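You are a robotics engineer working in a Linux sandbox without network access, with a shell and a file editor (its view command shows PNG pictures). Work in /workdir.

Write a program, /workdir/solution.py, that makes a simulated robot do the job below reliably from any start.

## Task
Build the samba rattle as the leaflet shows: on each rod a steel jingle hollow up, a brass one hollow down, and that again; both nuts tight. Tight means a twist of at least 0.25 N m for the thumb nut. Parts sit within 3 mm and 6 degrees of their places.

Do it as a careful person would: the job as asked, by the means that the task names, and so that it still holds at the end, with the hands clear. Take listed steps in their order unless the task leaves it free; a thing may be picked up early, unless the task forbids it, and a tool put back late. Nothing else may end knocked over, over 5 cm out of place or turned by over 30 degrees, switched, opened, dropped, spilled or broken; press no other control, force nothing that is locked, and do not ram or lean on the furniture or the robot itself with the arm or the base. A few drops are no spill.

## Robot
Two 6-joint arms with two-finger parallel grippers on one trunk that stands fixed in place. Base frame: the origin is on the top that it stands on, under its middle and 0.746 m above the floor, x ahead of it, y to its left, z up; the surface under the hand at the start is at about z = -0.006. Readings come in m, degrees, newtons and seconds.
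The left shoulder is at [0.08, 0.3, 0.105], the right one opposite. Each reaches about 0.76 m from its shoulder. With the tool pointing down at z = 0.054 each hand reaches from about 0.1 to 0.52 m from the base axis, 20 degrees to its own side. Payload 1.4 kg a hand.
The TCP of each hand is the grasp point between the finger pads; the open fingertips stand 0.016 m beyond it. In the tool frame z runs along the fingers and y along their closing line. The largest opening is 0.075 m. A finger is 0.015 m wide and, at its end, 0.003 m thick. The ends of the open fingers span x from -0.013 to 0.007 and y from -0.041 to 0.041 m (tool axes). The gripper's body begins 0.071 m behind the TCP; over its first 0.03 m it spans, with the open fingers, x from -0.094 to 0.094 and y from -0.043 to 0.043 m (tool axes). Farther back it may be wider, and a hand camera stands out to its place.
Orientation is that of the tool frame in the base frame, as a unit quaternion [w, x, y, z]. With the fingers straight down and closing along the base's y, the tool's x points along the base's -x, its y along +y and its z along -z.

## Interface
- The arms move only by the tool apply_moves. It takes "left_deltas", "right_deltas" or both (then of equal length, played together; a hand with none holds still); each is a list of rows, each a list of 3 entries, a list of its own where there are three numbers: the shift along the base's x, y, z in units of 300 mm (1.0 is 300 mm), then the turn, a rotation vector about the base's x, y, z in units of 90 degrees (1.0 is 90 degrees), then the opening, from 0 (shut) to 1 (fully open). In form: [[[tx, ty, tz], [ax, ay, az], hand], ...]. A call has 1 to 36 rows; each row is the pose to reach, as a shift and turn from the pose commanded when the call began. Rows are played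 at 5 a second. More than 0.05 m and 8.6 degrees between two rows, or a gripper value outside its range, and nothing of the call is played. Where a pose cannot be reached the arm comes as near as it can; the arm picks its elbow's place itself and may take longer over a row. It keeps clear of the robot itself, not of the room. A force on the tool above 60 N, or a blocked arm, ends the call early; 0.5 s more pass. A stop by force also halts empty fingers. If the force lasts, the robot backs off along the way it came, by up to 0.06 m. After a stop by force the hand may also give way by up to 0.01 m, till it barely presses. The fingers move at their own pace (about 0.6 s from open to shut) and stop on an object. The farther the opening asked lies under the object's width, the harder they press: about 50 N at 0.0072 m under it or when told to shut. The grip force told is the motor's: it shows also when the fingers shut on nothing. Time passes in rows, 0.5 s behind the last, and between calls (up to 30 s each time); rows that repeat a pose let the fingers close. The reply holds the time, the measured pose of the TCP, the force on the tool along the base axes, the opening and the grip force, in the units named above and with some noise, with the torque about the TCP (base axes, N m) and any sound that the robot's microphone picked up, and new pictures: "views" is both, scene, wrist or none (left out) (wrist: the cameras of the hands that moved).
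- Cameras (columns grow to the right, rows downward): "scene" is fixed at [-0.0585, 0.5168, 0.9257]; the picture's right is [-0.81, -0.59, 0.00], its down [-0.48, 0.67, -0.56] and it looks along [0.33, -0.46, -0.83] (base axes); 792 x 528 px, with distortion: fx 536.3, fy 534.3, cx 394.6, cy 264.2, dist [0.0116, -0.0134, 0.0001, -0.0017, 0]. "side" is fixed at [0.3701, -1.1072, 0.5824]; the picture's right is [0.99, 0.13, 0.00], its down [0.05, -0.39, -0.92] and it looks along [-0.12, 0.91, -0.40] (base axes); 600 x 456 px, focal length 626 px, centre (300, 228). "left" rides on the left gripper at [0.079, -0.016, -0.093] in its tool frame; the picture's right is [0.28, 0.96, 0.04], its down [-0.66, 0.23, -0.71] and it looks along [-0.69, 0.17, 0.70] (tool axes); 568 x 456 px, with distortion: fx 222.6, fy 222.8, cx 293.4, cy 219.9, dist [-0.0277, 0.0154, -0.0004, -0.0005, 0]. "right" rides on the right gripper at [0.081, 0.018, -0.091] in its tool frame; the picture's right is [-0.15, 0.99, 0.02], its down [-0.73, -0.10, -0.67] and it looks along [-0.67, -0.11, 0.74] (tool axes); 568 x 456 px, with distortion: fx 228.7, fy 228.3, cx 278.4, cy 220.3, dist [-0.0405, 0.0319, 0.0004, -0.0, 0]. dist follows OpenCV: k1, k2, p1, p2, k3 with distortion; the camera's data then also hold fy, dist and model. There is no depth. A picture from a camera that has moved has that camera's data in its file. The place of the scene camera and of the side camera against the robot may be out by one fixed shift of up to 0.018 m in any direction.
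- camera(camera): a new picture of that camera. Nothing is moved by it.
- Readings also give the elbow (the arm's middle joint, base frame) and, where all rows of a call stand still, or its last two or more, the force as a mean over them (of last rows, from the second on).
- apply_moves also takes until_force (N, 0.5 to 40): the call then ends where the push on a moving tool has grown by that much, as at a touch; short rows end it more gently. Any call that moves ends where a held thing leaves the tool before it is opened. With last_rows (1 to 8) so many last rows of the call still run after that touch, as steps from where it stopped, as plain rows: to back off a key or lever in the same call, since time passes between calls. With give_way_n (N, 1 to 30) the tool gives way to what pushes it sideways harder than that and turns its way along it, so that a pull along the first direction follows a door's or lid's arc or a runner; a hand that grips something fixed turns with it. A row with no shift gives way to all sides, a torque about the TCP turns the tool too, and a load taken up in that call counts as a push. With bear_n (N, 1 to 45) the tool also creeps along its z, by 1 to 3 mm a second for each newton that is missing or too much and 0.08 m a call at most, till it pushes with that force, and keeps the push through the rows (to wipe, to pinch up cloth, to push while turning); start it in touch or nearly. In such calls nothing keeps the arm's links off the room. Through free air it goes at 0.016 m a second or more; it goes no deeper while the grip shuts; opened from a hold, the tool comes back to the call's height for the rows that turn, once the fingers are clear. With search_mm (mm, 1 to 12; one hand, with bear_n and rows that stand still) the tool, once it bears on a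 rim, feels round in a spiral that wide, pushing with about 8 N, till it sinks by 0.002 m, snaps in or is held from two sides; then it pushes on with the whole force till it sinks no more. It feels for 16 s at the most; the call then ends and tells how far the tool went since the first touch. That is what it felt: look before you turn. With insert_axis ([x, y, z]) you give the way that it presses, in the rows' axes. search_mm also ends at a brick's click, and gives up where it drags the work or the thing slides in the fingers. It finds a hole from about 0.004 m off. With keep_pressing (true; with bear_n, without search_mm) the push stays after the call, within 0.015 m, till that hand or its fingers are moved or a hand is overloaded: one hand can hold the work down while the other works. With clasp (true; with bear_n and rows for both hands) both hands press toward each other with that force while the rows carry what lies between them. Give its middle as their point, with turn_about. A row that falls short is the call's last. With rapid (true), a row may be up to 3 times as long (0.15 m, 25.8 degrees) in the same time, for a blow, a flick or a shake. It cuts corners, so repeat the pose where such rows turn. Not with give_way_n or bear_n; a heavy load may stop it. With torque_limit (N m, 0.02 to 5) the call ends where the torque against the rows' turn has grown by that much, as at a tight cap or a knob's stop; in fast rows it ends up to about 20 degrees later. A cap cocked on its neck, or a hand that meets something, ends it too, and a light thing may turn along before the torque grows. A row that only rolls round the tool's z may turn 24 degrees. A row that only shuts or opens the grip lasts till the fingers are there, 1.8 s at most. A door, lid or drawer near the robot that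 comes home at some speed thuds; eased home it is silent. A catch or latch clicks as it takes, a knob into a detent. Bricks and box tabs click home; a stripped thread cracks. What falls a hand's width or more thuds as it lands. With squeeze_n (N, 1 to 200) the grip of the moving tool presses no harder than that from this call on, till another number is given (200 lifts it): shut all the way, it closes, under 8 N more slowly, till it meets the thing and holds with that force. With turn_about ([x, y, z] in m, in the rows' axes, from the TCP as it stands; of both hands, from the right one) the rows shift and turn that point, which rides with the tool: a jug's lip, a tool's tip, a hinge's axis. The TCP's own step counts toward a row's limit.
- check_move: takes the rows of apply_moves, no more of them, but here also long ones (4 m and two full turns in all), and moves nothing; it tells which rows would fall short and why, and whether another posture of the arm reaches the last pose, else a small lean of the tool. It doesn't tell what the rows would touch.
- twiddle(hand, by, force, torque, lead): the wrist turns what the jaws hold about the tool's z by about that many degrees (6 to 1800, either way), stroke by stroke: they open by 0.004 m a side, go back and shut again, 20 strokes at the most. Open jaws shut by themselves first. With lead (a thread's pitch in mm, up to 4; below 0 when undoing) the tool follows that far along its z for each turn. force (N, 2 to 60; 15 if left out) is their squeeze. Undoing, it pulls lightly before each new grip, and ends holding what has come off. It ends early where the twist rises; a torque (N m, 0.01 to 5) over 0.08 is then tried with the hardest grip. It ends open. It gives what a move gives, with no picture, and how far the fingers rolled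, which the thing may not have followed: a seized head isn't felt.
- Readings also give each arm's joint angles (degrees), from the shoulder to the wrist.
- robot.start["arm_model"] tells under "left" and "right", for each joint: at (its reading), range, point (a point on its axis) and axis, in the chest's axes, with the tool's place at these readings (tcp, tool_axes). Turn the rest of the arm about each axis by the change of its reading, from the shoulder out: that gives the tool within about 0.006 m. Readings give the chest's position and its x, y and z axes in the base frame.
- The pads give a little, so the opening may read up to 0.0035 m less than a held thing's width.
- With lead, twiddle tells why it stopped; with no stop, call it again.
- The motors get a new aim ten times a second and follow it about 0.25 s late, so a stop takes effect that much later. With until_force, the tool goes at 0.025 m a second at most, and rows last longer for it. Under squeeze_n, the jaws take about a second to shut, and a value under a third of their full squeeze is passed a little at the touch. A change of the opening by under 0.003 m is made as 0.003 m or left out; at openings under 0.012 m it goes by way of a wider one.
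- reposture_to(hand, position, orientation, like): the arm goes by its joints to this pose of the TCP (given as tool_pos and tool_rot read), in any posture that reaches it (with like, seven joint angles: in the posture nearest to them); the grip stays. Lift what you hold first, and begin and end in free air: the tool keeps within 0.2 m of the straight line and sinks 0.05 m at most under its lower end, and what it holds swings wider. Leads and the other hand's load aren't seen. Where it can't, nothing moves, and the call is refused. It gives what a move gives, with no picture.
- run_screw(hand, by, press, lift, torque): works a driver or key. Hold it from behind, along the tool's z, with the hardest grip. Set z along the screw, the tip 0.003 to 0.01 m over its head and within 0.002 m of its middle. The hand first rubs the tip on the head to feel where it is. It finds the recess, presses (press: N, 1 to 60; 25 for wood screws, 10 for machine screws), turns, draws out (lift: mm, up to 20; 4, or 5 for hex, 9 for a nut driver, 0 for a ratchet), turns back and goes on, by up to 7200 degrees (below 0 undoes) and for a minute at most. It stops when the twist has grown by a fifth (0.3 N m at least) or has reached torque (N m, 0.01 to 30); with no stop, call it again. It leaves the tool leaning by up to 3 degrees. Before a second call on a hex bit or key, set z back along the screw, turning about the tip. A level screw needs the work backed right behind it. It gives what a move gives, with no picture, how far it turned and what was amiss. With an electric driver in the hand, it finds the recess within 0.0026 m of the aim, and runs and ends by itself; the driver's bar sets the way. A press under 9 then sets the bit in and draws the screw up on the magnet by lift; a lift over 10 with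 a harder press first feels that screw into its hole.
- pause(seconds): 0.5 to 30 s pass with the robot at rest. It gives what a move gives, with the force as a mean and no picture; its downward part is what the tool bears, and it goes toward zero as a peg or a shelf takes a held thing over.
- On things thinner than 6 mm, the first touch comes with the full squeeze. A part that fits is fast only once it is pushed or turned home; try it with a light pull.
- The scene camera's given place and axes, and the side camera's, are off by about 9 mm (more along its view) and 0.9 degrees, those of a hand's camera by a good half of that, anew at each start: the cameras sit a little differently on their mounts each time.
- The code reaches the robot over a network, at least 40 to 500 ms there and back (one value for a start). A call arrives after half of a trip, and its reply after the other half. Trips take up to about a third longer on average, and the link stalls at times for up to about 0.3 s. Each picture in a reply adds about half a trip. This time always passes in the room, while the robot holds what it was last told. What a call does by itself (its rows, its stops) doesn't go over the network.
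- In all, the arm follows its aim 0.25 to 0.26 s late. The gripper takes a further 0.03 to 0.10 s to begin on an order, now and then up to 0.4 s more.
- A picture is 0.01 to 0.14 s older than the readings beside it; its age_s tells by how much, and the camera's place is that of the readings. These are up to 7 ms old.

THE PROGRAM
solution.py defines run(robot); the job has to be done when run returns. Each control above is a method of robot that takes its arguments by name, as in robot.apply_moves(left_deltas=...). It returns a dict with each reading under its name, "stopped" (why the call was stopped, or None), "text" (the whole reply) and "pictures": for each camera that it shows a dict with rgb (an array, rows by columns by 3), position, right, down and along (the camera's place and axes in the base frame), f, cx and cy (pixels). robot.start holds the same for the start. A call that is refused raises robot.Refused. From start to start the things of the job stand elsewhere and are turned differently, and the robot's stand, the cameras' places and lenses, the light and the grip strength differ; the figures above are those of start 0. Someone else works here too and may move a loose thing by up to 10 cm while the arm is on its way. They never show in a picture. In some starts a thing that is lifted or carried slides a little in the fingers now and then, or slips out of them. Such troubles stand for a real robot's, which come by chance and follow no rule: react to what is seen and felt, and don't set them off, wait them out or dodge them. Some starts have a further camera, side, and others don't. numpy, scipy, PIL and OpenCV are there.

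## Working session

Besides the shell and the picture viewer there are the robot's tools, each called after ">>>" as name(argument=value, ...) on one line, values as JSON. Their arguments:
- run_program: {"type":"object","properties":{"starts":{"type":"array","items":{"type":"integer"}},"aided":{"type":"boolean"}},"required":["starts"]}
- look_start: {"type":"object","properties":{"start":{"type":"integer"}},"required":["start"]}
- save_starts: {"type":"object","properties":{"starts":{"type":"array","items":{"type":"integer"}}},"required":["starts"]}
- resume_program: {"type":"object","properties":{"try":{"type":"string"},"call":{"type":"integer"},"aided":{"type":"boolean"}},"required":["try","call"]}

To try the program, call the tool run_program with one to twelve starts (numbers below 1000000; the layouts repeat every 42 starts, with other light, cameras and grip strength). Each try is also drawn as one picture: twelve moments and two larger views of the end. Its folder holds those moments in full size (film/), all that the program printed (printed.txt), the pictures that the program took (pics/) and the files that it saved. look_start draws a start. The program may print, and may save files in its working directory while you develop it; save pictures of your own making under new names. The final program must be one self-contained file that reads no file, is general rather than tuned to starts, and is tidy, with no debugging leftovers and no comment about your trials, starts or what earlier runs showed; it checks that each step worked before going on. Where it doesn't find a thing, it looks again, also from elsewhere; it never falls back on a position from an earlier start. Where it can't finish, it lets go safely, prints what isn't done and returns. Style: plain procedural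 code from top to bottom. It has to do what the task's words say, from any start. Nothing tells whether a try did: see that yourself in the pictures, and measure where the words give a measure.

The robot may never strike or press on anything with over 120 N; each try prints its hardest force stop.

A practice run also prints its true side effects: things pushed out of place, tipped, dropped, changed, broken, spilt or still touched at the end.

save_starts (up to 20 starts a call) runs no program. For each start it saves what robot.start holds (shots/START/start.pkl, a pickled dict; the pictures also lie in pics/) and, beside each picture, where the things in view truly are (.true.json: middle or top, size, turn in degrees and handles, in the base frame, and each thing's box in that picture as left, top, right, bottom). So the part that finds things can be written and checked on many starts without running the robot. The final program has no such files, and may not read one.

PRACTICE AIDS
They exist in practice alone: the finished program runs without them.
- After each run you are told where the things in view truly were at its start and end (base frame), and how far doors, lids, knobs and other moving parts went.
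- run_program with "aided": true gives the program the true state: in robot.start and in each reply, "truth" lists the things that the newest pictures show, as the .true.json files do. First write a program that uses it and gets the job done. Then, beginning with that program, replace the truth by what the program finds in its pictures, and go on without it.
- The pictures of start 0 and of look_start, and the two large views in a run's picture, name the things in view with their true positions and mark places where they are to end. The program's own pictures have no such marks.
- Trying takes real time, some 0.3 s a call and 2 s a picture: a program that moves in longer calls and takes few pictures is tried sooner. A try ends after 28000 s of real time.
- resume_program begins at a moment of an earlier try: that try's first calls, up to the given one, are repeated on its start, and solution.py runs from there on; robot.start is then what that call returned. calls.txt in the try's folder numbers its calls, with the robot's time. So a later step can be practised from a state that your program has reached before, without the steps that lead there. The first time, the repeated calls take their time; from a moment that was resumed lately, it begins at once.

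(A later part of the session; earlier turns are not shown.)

>>> run_program(starts=[0,4,6,7,8,9,10,14,19,25,30,41])

```text
start 0: the program ran to its end; ended at 2235 s after 1151 calls; force stops 0; side effects: none; picture: runs/016_start0/film.png
truly, at the start (base frame, m): rattle frame middle [0.332, 0.11, 0.038], turned -91.0 degrees; steel jingle middle [0.188, 0.419, 0.016], turned -68.0 degrees; steel jingle middle [0.261, 0.449, 0.016], turned -86.0 degrees; steel jingle middle [0.334, 0.479, 0.016], turned 107.0 degrees; steel jingle middle [0.22, 0.344, 0.016], turned 96.0 degrees; steel jingle middle [0.292, 0.376, 0.016], turned 116.0 degrees; steel jingle middle [0.364, 0.405, 0.016], turned 106.0 degrees; brass jingle middle [0.232, -0.216, 0.015], turned -103.0 degrees; brass jingle middle [0.307, -0.236, 0.015], turned 92.0 degrees; brass jingle middle [0.383, -0.256, 0.015], turned -109.0 degrees; brass jingle middle [0.211, -0.293, 0.015], turned -91.0 degrees; brass jingle middle [0.287, -0.314, 0.015], turned 72.0 degrees; brass jingle middle [0.362, -0.333, 0.015], turned -83.0 degrees; top rail middle [0.182, 0.142, 0.013], turned -89.0 degrees; spacer sleeve middle [0.359, -0.102, 0.016], turned 150.0 degrees; spacer sleeve middle [0.179, -0.051, 0.016], turned -43.0 degrees
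truly, at the end (base frame, m): rattle frame middle [0.305, 0.107, 0.038], turned -83.0 degrees; steel jingle middle [0.311, 0.051, 0.014], turned -164.0 degrees; steel jingle middle [0.305, 0.106, 0.014], turned -137.0 degrees; steel jingle middle [0.297, 0.162, 0.014], turned 55.0 degrees; steel jingle middle [0.305, 0.106, 0.024], turned 96.0 degrees; steel jingle middle [0.311, 0.05, 0.024], turned 30.0 degrees; steel jingle middle [0.297, 0.163, 0.024], turned 68.0 degrees; brass jingle middle [0.311, 0.051, 0.029], turned -72.0 degrees; brass jingle middle [0.297, 0.162, 0.029], turned 141.0 degrees; brass jingle middle [0.305, 0.106, 0.029], turned -54.0 degrees; brass jingle middle [0.312, 0.05, 0.019], turned -82.0 degrees; brass jingle middle [0.305, 0.106, 0.019], turned 136.0 degrees; brass jingle middle [0.297, 0.162, 0.019], turned -2.0 degrees; top rail middle [0.304, 0.107, 0.062], turned -83.0 degrees; spacer sleeve middle [0.318, 0.002, 0.034], turned 169.0 degrees; spacer sleeve middle [0.291, 0.212, 0.034], turned 35.0 degrees
sleeve: it is not down
nut: the frame is not where it was
The rattle is built and both nuts are tight.
cpu 128

start 4: the program ran to its end; ended at 1798 s after 1025 calls; force stops 0; side effects: none; picture: runs/016_start4/film.png
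truly, at the start (base frame, m): rattle frame middle [0.323, 0.099, 0.04], turned -102.0 degrees; steel jingle middle [0.235, 0.436, 0.018], turned 94.0 degrees; steel jingle middle [0.31, 0.457, 0.018], turned -67.0 degrees; steel jingle middle [0.385, 0.479, 0.018], turned 123.0 degrees; steel jingle middle [0.257, 0.359, 0.018], turned -67.0 degrees; steel jingle middle [0.332, 0.38, 0.018], turned 139.0 degrees; steel jingle middle [0.408, 0.401, 0.018], turned -91.0 degrees; brass jingle middle [0.246, -0.152, 0.016], turned 101.0 degrees; brass jingle middle [0.324, -0.163, 0.016], turned -96.0 degrees; brass jingle middle [0.401, -0.172, 0.016], turned -99.0 degrees; brass jingle middle [0.235, -0.231, 0.016], turned -108.0 degrees; brass jingle middle [0.312, -0.242, 0.016], turned -81.0 degrees; brass jingle middle [0.39, -0.253, 0.016], turned 75.0 degrees; top rail middle [0.251, 0.142, 0.014], turned 90.0 degrees; spacer sleeve middle [0.428, 0.137, 0.026], turned 69.0 degrees; spacer sleeve middle [0.383, 0.129, 0.018], turned -123.0 degrees
truly, at the end (base frame, m): rattle frame middle [0.283, 0.107, 0.04], turned -113.0 degrees; steel jingle middle [0.284, 0.107, 0.016], turned 45.0 degrees; steel jingle middle [0.261, 0.056, 0.026], turned -177.0 degrees; steel jingle middle [0.284, 0.107, 0.026], turned -158.0 degrees; brass jingle middle [0.307, 0.158, 0.031], turned 110.0 degrees; brass jingle middle [0.261, 0.055, 0.031], turned -85.0 degrees; brass jingle middle [0.284, 0.106, 0.031], turned -82.0 degrees; brass jingle middle [0.261, 0.055, 0.021], turned -103.0 degrees; brass jingle middle [0.306, 0.158, 0.021], turned -47.0 degrees; brass jingle middle [0.284, 0.106, 0.021], turned 106.0 degrees; top rail middle [0.283, 0.108, 0.063],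 turned 66.0 degrees; spacer sleeve middle [0.241, 0.01, 0.036], turned 14.0 degrees; spacer sleeve middle [0.326, 0.204, 0.036], turned -153.0 degrees; thumb nut middle [0.326, 0.204, 0.076], turned 167.0 degrees; thumb nut middle [0.241, 0.01, 0.076], turned 27.0 degrees; jingle board middle [0.321, 0.419, 0.01], turned -74.0 degrees
nut: the frame is not where it was
The rattle is built and both nuts are tight.
cpu 121

start 6: the program ran to its end; ended at 1952 s after 1151 calls; force stops 0; side effects: none; picture: runs/016_start6/film.png
truly, at the start (base frame, m): rattle frame middle [0.309, 0.105, 0.043], turned -105.0 degrees; steel jingle middle [0.272, 0.484, 0.021], turned 74.0 degrees; steel jingle middle [0.342, 0.448, 0.021], turned 51.0 degrees; steel jingle middle [0.412, 0.414, 0.021], turned -131.0 degrees; steel jingle middle [0.236, 0.412, 0.021], turned -106.0 degrees; steel jingle middle [0.305, 0.377, 0.021], turned 84.0 degrees; steel jingle middle [0.377, 0.342, 0.021], turned -105.0 degrees; brass jingle middle [0.175, -0.144, 0.019], turned -78.0 degrees; brass jingle middle [0.252, -0.142, 0.019], turned 72.0 degrees; brass jingle middle [0.33, -0.14, 0.019], turned -99.0 degrees; brass jingle middle [0.176, -0.225, 0.019], turned -69.0 degrees; brass jingle middle [0.255, -0.223, 0.019], turned -79.0 degrees; brass jingle middle [0.332, -0.22, 0.019], turned -100.0 degrees; top rail middle [0.256, 0.113, 0.017], turned 81.0 degrees; spacer sleeve middle [0.533, 0.237, 0.021], turned 106.0 degrees; spacer sleeve middle [0.189, -0.029, 0.021], turned -140.0 degrees
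truly, at the end (base frame, m): rattle frame middle [0.293, 0.108, 0.043], turned -110.0 degrees; steel jingle middle [0.294, 0.109, 0.019], turned -10.0 degrees; steel jingle middle [0.313, 0.162, 0.019], turned -39.0 degrees; steel jingle middle [0.274, 0.056, 0.019], turned 129.0 degrees; steel jingle middle [0.293, 0.108, 0.029], turned 179.0 degrees; steel jingle middle [0.275, 0.056, 0.029], turned -17.0 degrees; steel jingle middle [0.312, 0.161, 0.029], turned -161.0 degrees; brass jingle middle [0.312, 0.161, 0.034], turned -48.0 degrees; brass jingle middle [0.275, 0.056, 0.034], turned 83.0 degrees; brass jingle middle [0.293, 0.108, 0.034], turned -16.0 degrees; brass jingle middle [0.274, 0.056, 0.024], turned -95.0 degrees; brass jingle middle [0.294, 0.108, 0.024], turned -46.0 degrees; brass jingle middle [0.312, 0.16, 0.024], turned -59.0 degrees; top rail middle [0.292, 0.108, 0.066], turned 70.0 degrees; spacer sleeve middle [0.257, 0.009, 0.039], turned 56.0 degrees; spacer sleeve middle [0.329, 0.209, 0.039], turned -167.0 degrees
brass: the hand did not get there
nut: it is not where it was
nut: it is not on the frame
The rattle is built and both nuts are tight.
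cpu 135

start 7: the program ran to its end; ended at 2023 s after 972 calls; force stops 0; side effects: none; picture: runs/016_start7/film.png
truly, at the start (base frame, m): rattle frame middle [0.342, 0.17, 0.038], turned -121.0 degrees; steel jingle middle [0.394, 0.6, 0.016], turned 49.0 degrees; steel jingle middle [0.448, 0.543, 0.016], turned 54.0 degrees; steel jingle middle [0.503, 0.487, 0.016], turned 48.0 degrees; steel jingle middle [0.337, 0.543, 0.016], turned -156.0 degrees; steel jingle middle [0.391, 0.487, 0.016], turned 43.0 degrees; steel jingle middle [0.445, 0.431, 0.016], turned -141.0 degrees; brass jingle middle [0.139, -0.044, 0.014], turned 70.0 degrees; brass jingle middle [0.208, -0.08, 0.014], turned 61.0 degrees; brass jingle middle [0.277, -0.116, 0.014], turned -101.0 degrees; brass jingle middle [0.102, -0.115, 0.014], turned -127.0 degrees; brass jingle middle [0.172, -0.152, 0.014], turned -111.0 degrees; brass jingle middle [0.241, -0.186, 0.014], turned 81.0 degrees; top rail middle [0.294, 0.282, 0.013], turned 56.0 degrees; spacer sleeve middle [0.417, 0.211, 0.016], turned -124.0 degrees; spacer sleeve middle [0.397, -0.22, 0.016], turned -106.0 degrees
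truly, at the end (base frame, m): rattle frame middle [0.34, 0.188, 0.038], turned -119.0 degrees; steel jingle middle [0.34, 0.188, 0.014], turned -17.0 degrees; steel jingle middle [0.368, 0.237, 0.024], turned -1.0 degrees; steel jingle middle [0.313, 0.139, 0.024], turned -161.0 degrees; brass jingle middle [0.312, 0.14, 0.029], turned 146.0 degrees; brass jingle middle [0.367, 0.237, 0.029], turned 74.0 degrees; brass jingle middle [0.34, 0.189, 0.029], turned -14.0 degrees; brass jingle middle [0.367, 0.237, 0.019], turned -46.0 degrees; brass jingle middle [0.34, 0.189, 0.019], turned -58.0 degrees; brass jingle middle [0.313, 0.139, 0.019], turned 108.0 degrees; top rail middle [0.34, 0.189, 0.062], turned 61.0 degrees; spacer sleeve middle [0.392, 0.281, 0.034], turned -81.0 degrees; spacer sleeve middle [0.288, 0.096, 0.034], turned -73.0 degrees; thumb nut middle [0.392, 0.281, 0.075], turned 148.0 degrees; thumb nut middle [0.288, 0.096, 0.075], turned -82.0 degrees; jingle board middle [0.419, 0.515, 0.009], turned -136.0 degrees
brass: the frame is not where it was
The rattle is built and both nuts are tight.
cpu 117

start 8: the program ran to its end; ended at 1756 s after 1077 calls; force stops 0; side effects: none; picture: runs/016_start8/film.png
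truly, at the start (base frame, m): rattle frame middle [0.328, 0.078, 0.04], turned -83.0 degrees; steel jingle middle [0.267, 0.42, 0.018], turned -99.0 degrees; steel jingle middle [0.346, 0.423, 0.018], turned -93.0 degrees; steel jingle middle [0.423, 0.43, 0.018], turned -103.0 degrees; steel jingle middle [0.273, 0.339, 0.018], turned 83.0 degrees; steel jingle middle [0.352, 0.345, 0.018], turned 96.0 degrees; steel jingle middle [0.428, 0.351, 0.018], turned -68.0 degrees; brass jingle middle [0.245, -0.225, 0.016], turned -78.0 degrees; brass jingle middle [0.323, -0.23, 0.016], turned 78.0 degrees; brass jingle middle [0.4, -0.236, 0.016], turned -86.0 degrees; brass jingle middle [0.24, -0.305, 0.016], turned -114.0 degrees; brass jingle middle [0.318, -0.31, 0.016], turned -81.0 degrees; brass jingle middle [0.395, -0.315, 0.016], turned 78.0 degrees; top rail middle [0.247, 0.002, 0.014], turned 99.0 degrees; spacer sleeve middle [0.118, 0.142, 0.018], turned 4.0 degrees; spacer sleeve middle [0.167, 0.187, 0.018], turned -102.0 degrees
truly, at the end (base frame, m): rattle frame middle [0.32, 0.078, 0.04], turned -84.0 degrees; steel jingle middle [0.32, 0.078, 0.016], turned -180.0 degrees; steel jingle middle [0.314, 0.134, 0.016], turned -164.0 degrees; steel jingle middle [0.326, 0.023, 0.016], turned 176.0 degrees; steel jingle middle [0.314, 0.134, 0.026], turned 24.0 degrees; steel jingle middle [0.321, 0.079, 0.026], turned 38.0 degrees; steel jingle middle [0.327, 0.023, 0.026], turned -132.0 degrees; brass jingle middle [0.327, 0.022, 0.031], turned -13.0 degrees; brass jingle middle [0.321, 0.078, 0.031], turned 127.0 degrees; brass jingle middle [0.315, 0.134, 0.031], turned -38.0 degrees; brass jingle middle [0.327, 0.022, 0.021], turned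 -30.0 degrees; brass jingle middle [0.314, 0.133, 0.021], turned -15.0 degrees; brass jingle middle [0.32, 0.078, 0.021], turned 135.0 degrees; top rail middle [0.321, 0.078, 0.063], turned 96.0 degrees; spacer sleeve middle [0.333, -0.027, 0.036], turned -12.0 degrees; spacer sleeve middle [0.308, 0.183, 0.036], turned -44.0 degrees
brass: it has tipped in the fingers
brass: it was put back
brass: it is not on the frame
The rattle is built and both nuts are tight.
cpu 140

start 9: the program did not end by itself; ended at 97 s after 55 calls; force stops 0; side effects: none; picture: runs/016_start9/film.png
truly, at the start (base frame, m): rattle frame middle [0.354, -0.003, 0.041], turned -84.0 degrees; steel jingle middle [0.221, 0.304, 0.019], turned 82.0 degrees; steel jingle middle [0.3, 0.312, 0.019], turned 80.0 degrees; steel jingle middle [0.376, 0.318, 0.019], turned -82.0 degrees; steel jingle middle [0.228, 0.225, 0.019], turned -88.0 degrees; steel jingle middle [0.306, 0.232, 0.019], turned 90.0 degrees; steel jingle middle [0.383, 0.239, 0.019], turned 82.0 degrees; brass jingle middle [0.191, -0.421, 0.017], turned -30.0 degrees; brass jingle middle [0.237, -0.359, 0.017], turned 146.0 degrees; brass jingle middle [0.283, -0.296, 0.017], turned -37.0 degrees; brass jingle middle [0.255, -0.469, 0.017], turned -25.0 degrees; brass jingle middle [0.301, -0.405, 0.017], turned -19.0 degrees; brass jingle middle [0.349, -0.343, 0.017], turned 137.0 degrees; top rail middle [0.268, -0.084, 0.015], turned -78.0 degrees; spacer sleeve middle [0.193, 0.077, 0.019], turned -159.0 degrees; spacer sleeve middle [0.489, -0.107, 0.027], turned 178.0 degrees
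truly, at the end (base frame, m): rattle frame middle [0.354, -0.003, 0.041], turned -84.0 degrees; steel jingle middle [0.221, 0.304, 0.019], turned 82.0 degrees; steel jingle middle [0.3, 0.312, 0.019], turned 80.0 degrees; steel jingle middle [0.376, 0.318, 0.019], turned -82.0 degrees; steel jingle middle [0.228, 0.225, 0.019], turned -88.0 degrees; steel jingle middle [0.306, 0.232, 0.019], turned 90.0 degrees; steel jingle middle [0.383, 0.239, 0.019], turned 82.0 degrees; brass jingle middle [0.191, -0.421, 0.017], turned -30.0 degrees; brass jingle middle [0.237, -0.359, 0.017], turned 146.0 degrees; brass jingle middle [0.283, -0.296, 0.017], turned -37.0 degrees; brass jingle middle [0.255, -0.469, 0.017], turned -25.0 degrees; brass jingle middle [0.301, -0.405, 0.017], turned -19.0 degrees; brass jingle middle [0.349, -0.343, 0.017], turned 137.0 degrees; top rail middle [0.268, -0.084, 0.015], turned -78.0 degrees; spacer sleeve middle [0.193, 0.077, 0.019], turned -159.0 degrees; spacer sleeve middle [0.489, -0.107, 0.027], turned 178.0 degrees

start 10: the program ran to its end; ended at 1314 s after 990 calls; force stops 0; side effects: none; picture: runs/016_start10/film.png
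truly, at the start (base frame, m): rattle frame middle [0.318, -0.115, 0.043], turned -85.0 degrees; steel jingle middle [0.198, 0.22, 0.021], turned 86.0 degrees; steel jingle middle [0.277, 0.22, 0.021], turned 97.0 degrees; steel jingle middle [0.355, 0.219, 0.021], turned 77.0 degrees; steel jingle middle [0.198, 0.141, 0.021], turned -99.0 degrees; steel jingle middle [0.276, 0.139, 0.021], turned 75.0 degrees; steel jingle middle [0.354, 0.139, 0.021], turned 96.0 degrees; brass jingle middle [0.355, -0.408, 0.019], turned -53.0 degrees; brass jingle middle [0.425, -0.374, 0.019], turned 114.0 degrees; brass jingle middle [0.495, -0.341, 0.019], turned 128.0 degrees; brass jingle middle [0.389, -0.48, 0.019], turned 102.0 degrees; brass jingle middle [0.46, -0.446, 0.019], turned 104.0 degrees; brass jingle middle [0.53, -0.412, 0.019], turned -65.0 degrees; top rail middle [0.249, -0.186, 0.017], turned 86.0 degrees; spacer sleeve middle [0.375, -0.151, 0.021], turned 12.0 degrees; spacer sleeve middle [0.118, -0.434, 0.021], turned 58.0 degrees
truly, at the end (base frame, m): rattle frame middle [0.314, -0.117, 0.043], turned -86.0 degrees; steel jingle middle [0.319, -0.173, 0.019], turned 66.0 degrees; steel jingle middle [0.313, -0.116, 0.019], turned 58.0 degrees; steel jingle middle [0.31, -0.06, 0.019], turned 37.0 degrees; steel jingle middle [0.313, -0.117, 0.029], turned -144.0 degrees; steel jingle middle [0.317, -0.173, 0.029], turned 52.0 degrees; steel jingle middle [0.234, -0.025, 0.001], turned 107.0 degrees; brass jingle middle [0.357, -0.409, 0.019], turned -53.0 degrees; brass jingle middle [0.428, -0.376, 0.019], turned 113.0 degrees; brass jingle middle [0.497, -0.339, 0.019], turned 129.0 degrees; brass jingle middle [0.313, -0.117, 0.024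], turned 151.0 degrees; brass jingle middle [0.317, -0.173, 0.024], turned 151.0 degrees; brass jingle middle [0.31, -0.061, 0.024], turned 18.0 degrees; top rail middle [0.249, -0.186, 0.017], turned 86.0 degrees; spacer sleeve middle [0.375, -0.151, 0.021], turned 12.0 degrees; spacer sleeve middle [0.118, -0.434, 0.021], turned 58.0 degrees
steel: it is not on the frame
steel: it is not on the frame
steel: the hand did not get there
steel: it is not on the frame
steel: the hand did not get there
steel: it is not on the frame
steel: the hand did not get there
steel: it is not on the frame
Not finished: a steel could not be fitted.
cpu 214

start 14: the program ran to its end; ended at 1973 s after 1264 calls; force stops 0; side effects: none; picture: runs/016_start14/film.png
truly, at the start (base frame, m): rattle frame middle [0.378, 0.203, 0.039], turned -122.0 degrees; steel jingle middle [0.474, 0.511, 0.017], turned 66.0 degrees; steel jingle middle [0.546, 0.481, 0.017], turned 52.0 degrees; steel jingle middle [0.619, 0.453, 0.017], turned 65.0 degrees; steel jingle middle [0.443, 0.438, 0.017], turned 57.0 degrees; steel jingle middle [0.515, 0.408, 0.017], turned 57.0 degrees; steel jingle middle [0.588, 0.378, 0.017], turned -97.0 degrees; brass jingle middle [0.198, -0.027, 0.015], turned -115.0 degrees; brass jingle middle [0.252, -0.082, 0.015], turned -124.0 degrees; brass jingle middle [0.306, -0.139, 0.015], turned 44.0 degrees; brass jingle middle [0.14, -0.082, 0.015], turned -141.0 degrees; brass jingle middle [0.194, -0.139, 0.015], turned -156.0 degrees; brass jingle middle [0.249, -0.194, 0.015], turned 33.0 degrees; top rail middle [0.298, 0.304, 0.014], turned -96.0 degrees; spacer sleeve middle [0.701, 0.33, 0.017], turned -87.0 degrees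; spacer sleeve middle [0.435, 0.002, 0.017], turned 161.0 degrees
truly, at the end (base frame, m): rattle frame middle [0.333, 0.22, 0.039], turned -107.0 degrees; steel jingle middle [0.317, 0.166, 0.015], turned 57.0 degrees; steel jingle middle [0.334, 0.22, 0.015], turned 34.0 degrees; steel jingle middle [0.35, 0.273, 0.015], turned 73.0 degrees; steel jingle middle [0.316, 0.165, 0.025], turned 40.0 degrees; steel jingle middle [0.333, 0.219, 0.025], turned 59.0 degrees; steel jingle middle [0.35, 0.273, 0.025], turned -35.0 degrees; brass jingle middle [0.35, 0.273, 0.03], turned 4.0 degrees; brass jingle middle [0.333, 0.219, 0.03], turned -48.0 degrees; brass jingle middle [0.316, 0.165, 0.03], turned 126.0 degrees; brass jingle middle [0.333, 0.219, 0.02], turned -63.0 degrees; brass jingle middle [0.316, 0.165, 0.02], turned -48.0 degrees; brass jingle middle [0.35, 0.273, 0.02], turned 145.0 degrees; top rail middle [0.332, 0.219, 0.062], turned 73.0 degrees; spacer sleeve middle [0.302, 0.118, 0.035], turned -96.0 degrees; spacer sleeve middle [0.364, 0.321, 0.035], turned -175.0 degrees
steel: the hand did not get over it
steel: it is not on the frame
rail: it slipped out of the fingers
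rail: it has to be found again
rail: it is not on the frame
nut: the frame is not where it was
The rattle is built and both nuts are tight.
cpu 162

start 19: the program did not end by itself; ended at 85 s after 55 calls; force stops 0; side effects: none; picture: runs/016_start19/film.png
truly, at the start (base frame, m): rattle frame middle [0.354, 0.224, 0.038], turned -93.0 degrees; steel jingle middle [0.262, 0.567, 0.016], turned -104.0 degrees; steel jingle middle [0.34, 0.573, 0.016], turned 90.0 degrees; steel jingle middle [0.418, 0.577, 0.016], turned -97.0 degrees; steel jingle middle [0.267, 0.488, 0.016], turned 91.0 degrees; steel jingle middle [0.345, 0.493, 0.016], turned -84.0 degrees; steel jingle middle [0.422, 0.497, 0.016], turned -65.0 degrees; brass jingle middle [0.184, -0.073, 0.014], turned 77.0 degrees; brass jingle middle [0.261, -0.09, 0.014], turned 65.0 degrees; brass jingle middle [0.337, -0.107, 0.014], turned 71.0 degrees; brass jingle middle [0.167, -0.152, 0.014], turned 68.0 degrees; brass jingle middle [0.243, -0.169, 0.014], turned -103.0 degrees; brass jingle middle [0.32, -0.186, 0.014], turned 71.0 degrees; top rail middle [0.23, 0.196, 0.012], turned 86.0 degrees; spacer sleeve middle [0.305, 0.192, 0.016], turned 9.0 degrees; spacer sleeve middle [0.24, 0.027, 0.016], turned 61.0 degrees
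truly, at the end (base frame, m): rattle frame middle [0.354, 0.224, 0.038], turned -93.0 degrees; steel jingle middle [0.262, 0.567, 0.016], turned -104.0 degrees; steel jingle middle [0.34, 0.573, 0.016], turned 90.0 degrees; steel jingle middle [0.418, 0.577, 0.016], turned -97.0 degrees; steel jingle middle [0.267, 0.488, 0.016], turned 91.0 degrees; steel jingle middle [0.345, 0.493, 0.016], turned -84.0 degrees; steel jingle middle [0.422, 0.497, 0.016], turned -65.0 degrees; brass jingle middle [0.184, -0.073, 0.014], turned 77.0 degrees; brass jingle middle [0.261, -0.09, 0.014], turned 65.0 degrees; brass jingle middle [0.337, -0.107, 0.014], turned 71.0 degrees; brass jingle middle [0.167, -0.152, 0.014], turned 68.0 degrees; brass jingle middle [0.243, -0.169, 0.014], turned -103.0 degrees; brass jingle middle [0.32, -0.186, 0.014], turned 71.0 degrees; top rail middle [0.23, 0.196, 0.012], turned 86.0 degrees; spacer sleeve middle [0.305, 0.192, 0.016], turned 9.0 degrees; spacer sleeve middle [0.24, 0.027, 0.016], turned 61.0 degrees

start 25: the program ran to its end; ended at 1789 s after 1103 calls; force stops 0; side effects: none; picture: runs/016_start25/film.png
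truly, at the start (base frame, m): rattle frame middle [0.319, 0.242, 0.041], turned -83.0 degrees; steel jingle middle [0.084, 0.574, 0.019], turned 114.0 degrees; steel jingle middle [0.155, 0.605, 0.019], turned 114.0 degrees; steel jingle middle [0.228, 0.634, 0.019], turned -70.0 degrees; steel jingle middle [0.113, 0.501, 0.019], turned 125.0 degrees; steel jingle middle [0.185, 0.531, 0.019], turned -94.0 degrees; steel jingle middle [0.259, 0.56, 0.019], turned 106.0 degrees; brass jingle middle [0.264, -0.038, 0.017], turned 94.0 degrees; brass jingle middle [0.34, -0.045, 0.017], turned -89.0 degrees; brass jingle middle [0.418, -0.051, 0.017], turned 70.0 degrees; brass jingle middle [0.257, -0.117, 0.017], turned 93.0 degrees; brass jingle middle [0.334, -0.124, 0.017], turned 107.0 degrees; brass jingle middle [0.412, -0.131, 0.017], turned -97.0 degrees; top rail middle [0.209, 0.175, 0.015], turned 96.0 degrees; spacer sleeve middle [0.226, 0.418, 0.019], turned -33.0 degrees; spacer sleeve middle [0.147, 0.104, 0.019], turned 141.0 degrees
truly, at the end (base frame, m): rattle frame middle [0.311, 0.241, 0.041], turned -79.0 degrees; steel jingle middle [0.312, 0.241, 0.017], turned 21.0 degrees; steel jingle middle [0.323, 0.186, 0.017], turned -9.0 degrees; steel jingle middle [0.301, 0.297, 0.017], turned -142.0 degrees; steel jingle middle [0.323, 0.186, 0.027], turned -30.0 degrees; steel jingle middle [0.312, 0.241, 0.027], turned -165.0 degrees; steel jingle middle [0.302, 0.296, 0.027], turned 40.0 degrees; brass jingle middle [0.312, 0.241, 0.032], turned 110.0 degrees; brass jingle middle [0.301, 0.296, 0.032], turned -63.0 degrees; brass jingle middle [0.323, 0.186, 0.032], turned 65.0 degrees; brass jingle middle [0.301, 0.296, 0.022], turned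 117.0 degrees; brass jingle middle [0.312, 0.241, 0.022], turned 144.0 degrees; brass jingle middle [0.323, 0.186, 0.022], turned -77.0 degrees; top rail middle [0.311, 0.241, 0.064], turned 101.0 degrees; spacer sleeve middle [0.291, 0.344, 0.036], turned -68.0 degrees; spacer sleeve middle [0.332, 0.137, 0.036], turned -163.0 degrees
sleeve: it is not down
nut: the frame or the fingers give way
The rattle is built and both nuts are tight.
cpu 120

start 30: the program ran to its end; ended at 1845 s after 1074 calls; force stops 0; side effects: none; picture: runs/016_start30/film.png
truly, at the start (base frame, m): rattle frame middle [0.355, 0.149, 0.037], turned -126.0 degrees; steel jingle middle [0.534, 0.546, 0.015], turned -177.0 degrees; steel jingle middle [0.575, 0.479, 0.015], turned -135.0 degrees; steel jingle middle [0.613, 0.412, 0.015], turned 22.0 degrees; steel jingle middle [0.465, 0.505, 0.015], turned 22.0 degrees; steel jingle middle [0.505, 0.438, 0.015], turned 16.0 degrees; steel jingle middle [0.543, 0.371, 0.015], turned -142.0 degrees; brass jingle middle [0.14, -0.068, 0.013], turned 71.0 degrees; brass jingle middle [0.213, -0.093, 0.013], turned -93.0 degrees; brass jingle middle [0.288, -0.117, 0.013], turned -96.0 degrees; brass jingle middle [0.115, -0.143, 0.013], turned -126.0 degrees; brass jingle middle [0.188, -0.168, 0.013], turned -108.0 degrees; brass jingle middle [0.262, -0.192, 0.013], turned -98.0 degrees; top rail middle [0.281, 0.18, 0.011], turned 55.0 degrees; spacer sleeve middle [0.539, 0.244, 0.015], turned 143.0 degrees; spacer sleeve middle [0.468, 0.189, 0.015], turned 37.0 degrees
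truly, at the end (base frame, m): rattle frame middle [0.345, 0.154, 0.037], turned -126.0 degrees; steel jingle middle [0.345, 0.154, 0.013], turned 156.0 degrees; steel jingle middle [0.377, 0.199, 0.013], turned -142.0 degrees; steel jingle middle [0.312, 0.108, 0.013], turned -12.0 degrees; steel jingle middle [0.312, 0.107, 0.023], turned -9.0 degrees; steel jingle middle [0.344, 0.153, 0.023], turned -163.0 degrees; brass jingle middle [0.312, 0.109, 0.028], turned 138.0 degrees; brass jingle middle [0.377, 0.2, 0.028], turned -87.0 degrees; brass jingle middle [0.345, 0.154, 0.028], turned -33.0 degrees; brass jingle middle [0.345, 0.154, 0.018], turned -165.0 degrees; brass jingle middle [0.377, 0.199, 0.018], turned -7.0 degrees; brass jingle middle [0.313, 0.108, 0.018], turned -68.0 degrees; top rail middle [0.345, 0.154, 0.06], turned 54.0 degrees; spacer sleeve middle [0.283, 0.068, 0.033], turned 62.0 degrees; spacer sleeve middle [0.407, 0.24, 0.033], turned 44.0 degrees; thumb nut middle [0.283, 0.068, 0.079], turned -25.0 degrees
steel: the hand did not get over it
steel: it is not on the frame
nut: it is not where it was
nut: it is not on the frame
nut: it slipped out of the fingers
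nut: it has to be found again
nut: it is not on the frame
nut: the hand did not get there
nut: it is not on the frame
Not finished: a nut could not be fitted.
cpu 182

start 41: the program did not end by itself; ended at 79 s after 55 calls; force stops 0; side effects: none; picture: runs/016_start41/film.png
truly, at the start (base frame, m): rattle frame middle [0.22, 0.294, 0.037], turned 82.0 degrees; steel jingle middle [0.403, 0.551, 0.015], turned 99.0 degrees; steel jingle middle [0.481, 0.561, 0.015], turned -89.0 degrees; steel jingle middle [0.557, 0.569, 0.015], turned 99.0 degrees; steel jingle middle [0.412, 0.473, 0.015], turned 86.0 degrees; steel jingle middle [0.489, 0.48, 0.015], turned -82.0 degrees; steel jingle middle [0.568, 0.49, 0.015], turned 82.0 degrees; brass jingle middle [0.138, -0.08, 0.013], turned 114.0 degrees; brass jingle middle [0.216, -0.071, 0.013], turned 95.0 degrees; brass jingle middle [0.294, -0.063, 0.013], turned -74.0 degrees; brass jingle middle [0.148, -0.16, 0.013], turned -72.0 degrees; brass jingle middle [0.225, -0.151, 0.013], turned 80.0 degrees; brass jingle middle [0.303, -0.142, 0.013], turned -72.0 degrees; top rail middle [0.331, 0.168, 0.011], turned -107.0 degrees; spacer sleeve middle [0.456, 0.362, 0.015], turned -107.0 degrees; spacer sleeve middle [0.39, -0.039, 0.015], turned 64.0 degrees
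truly, at the end (base frame, m): rattle frame middle [0.22, 0.294, 0.037], turned 82.0 degrees; steel jingle middle [0.403, 0.551, 0.015], turned 99.0 degrees; steel jingle middle [0.481, 0.561, 0.015], turned -89.0 degrees; steel jingle middle [0.557, 0.569, 0.015], turned 99.0 degrees; steel jingle middle [0.412, 0.473, 0.015], turned 86.0 degrees; steel jingle middle [0.489, 0.48, 0.015], turned -82.0 degrees; steel jingle middle [0.568, 0.49, 0.015], turned 82.0 degrees; brass jingle middle [0.138, -0.08, 0.013], turned 114.0 degrees; brass jingle middle [0.216, -0.071, 0.013], turned 95.0 degrees; brass jingle middle [0.294, -0.063, 0.013], turned -74.0 degrees; brass jingle middle [0.148, -0.16, 0.013], turned -72.0 degrees; brass jingle middle [0.225, -0.151, 0.013], turned 80.0 degrees; brass jingle middle [0.303, -0.142, 0.013], turned -72.0 degrees; top rail middle [0.331, 0.168, 0.011], turned -107.0 degrees; spacer sleeve middle [0.456, 0.362, 0.015], turned -107.0 degrees; spacer sleeve middle [0.39, -0.039, 0.015], turned 64.0 degrees
```

```bash
cd /workdir; wc -l src/*.py; for s in 9 19 41; do echo == $s; tail -n 25 runs/016_start$s/printed.txt; done
```

```text
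   92 src/10_base.py
  101 src/20_arm.py
  106 src/30_move.py
  142 src/40_camera.py
  142 src/42_parts.py
   53 src/45_rough.py
   71 src/47_fine.py
   15 src/48_table.py
  121 src/50_find.py
  176 src/60_plan.py
  283 src/70_work.py
  135 src/80_nuts.py
   30 src/90_run.py
 1467 total
== 9
== 19
== 41
```

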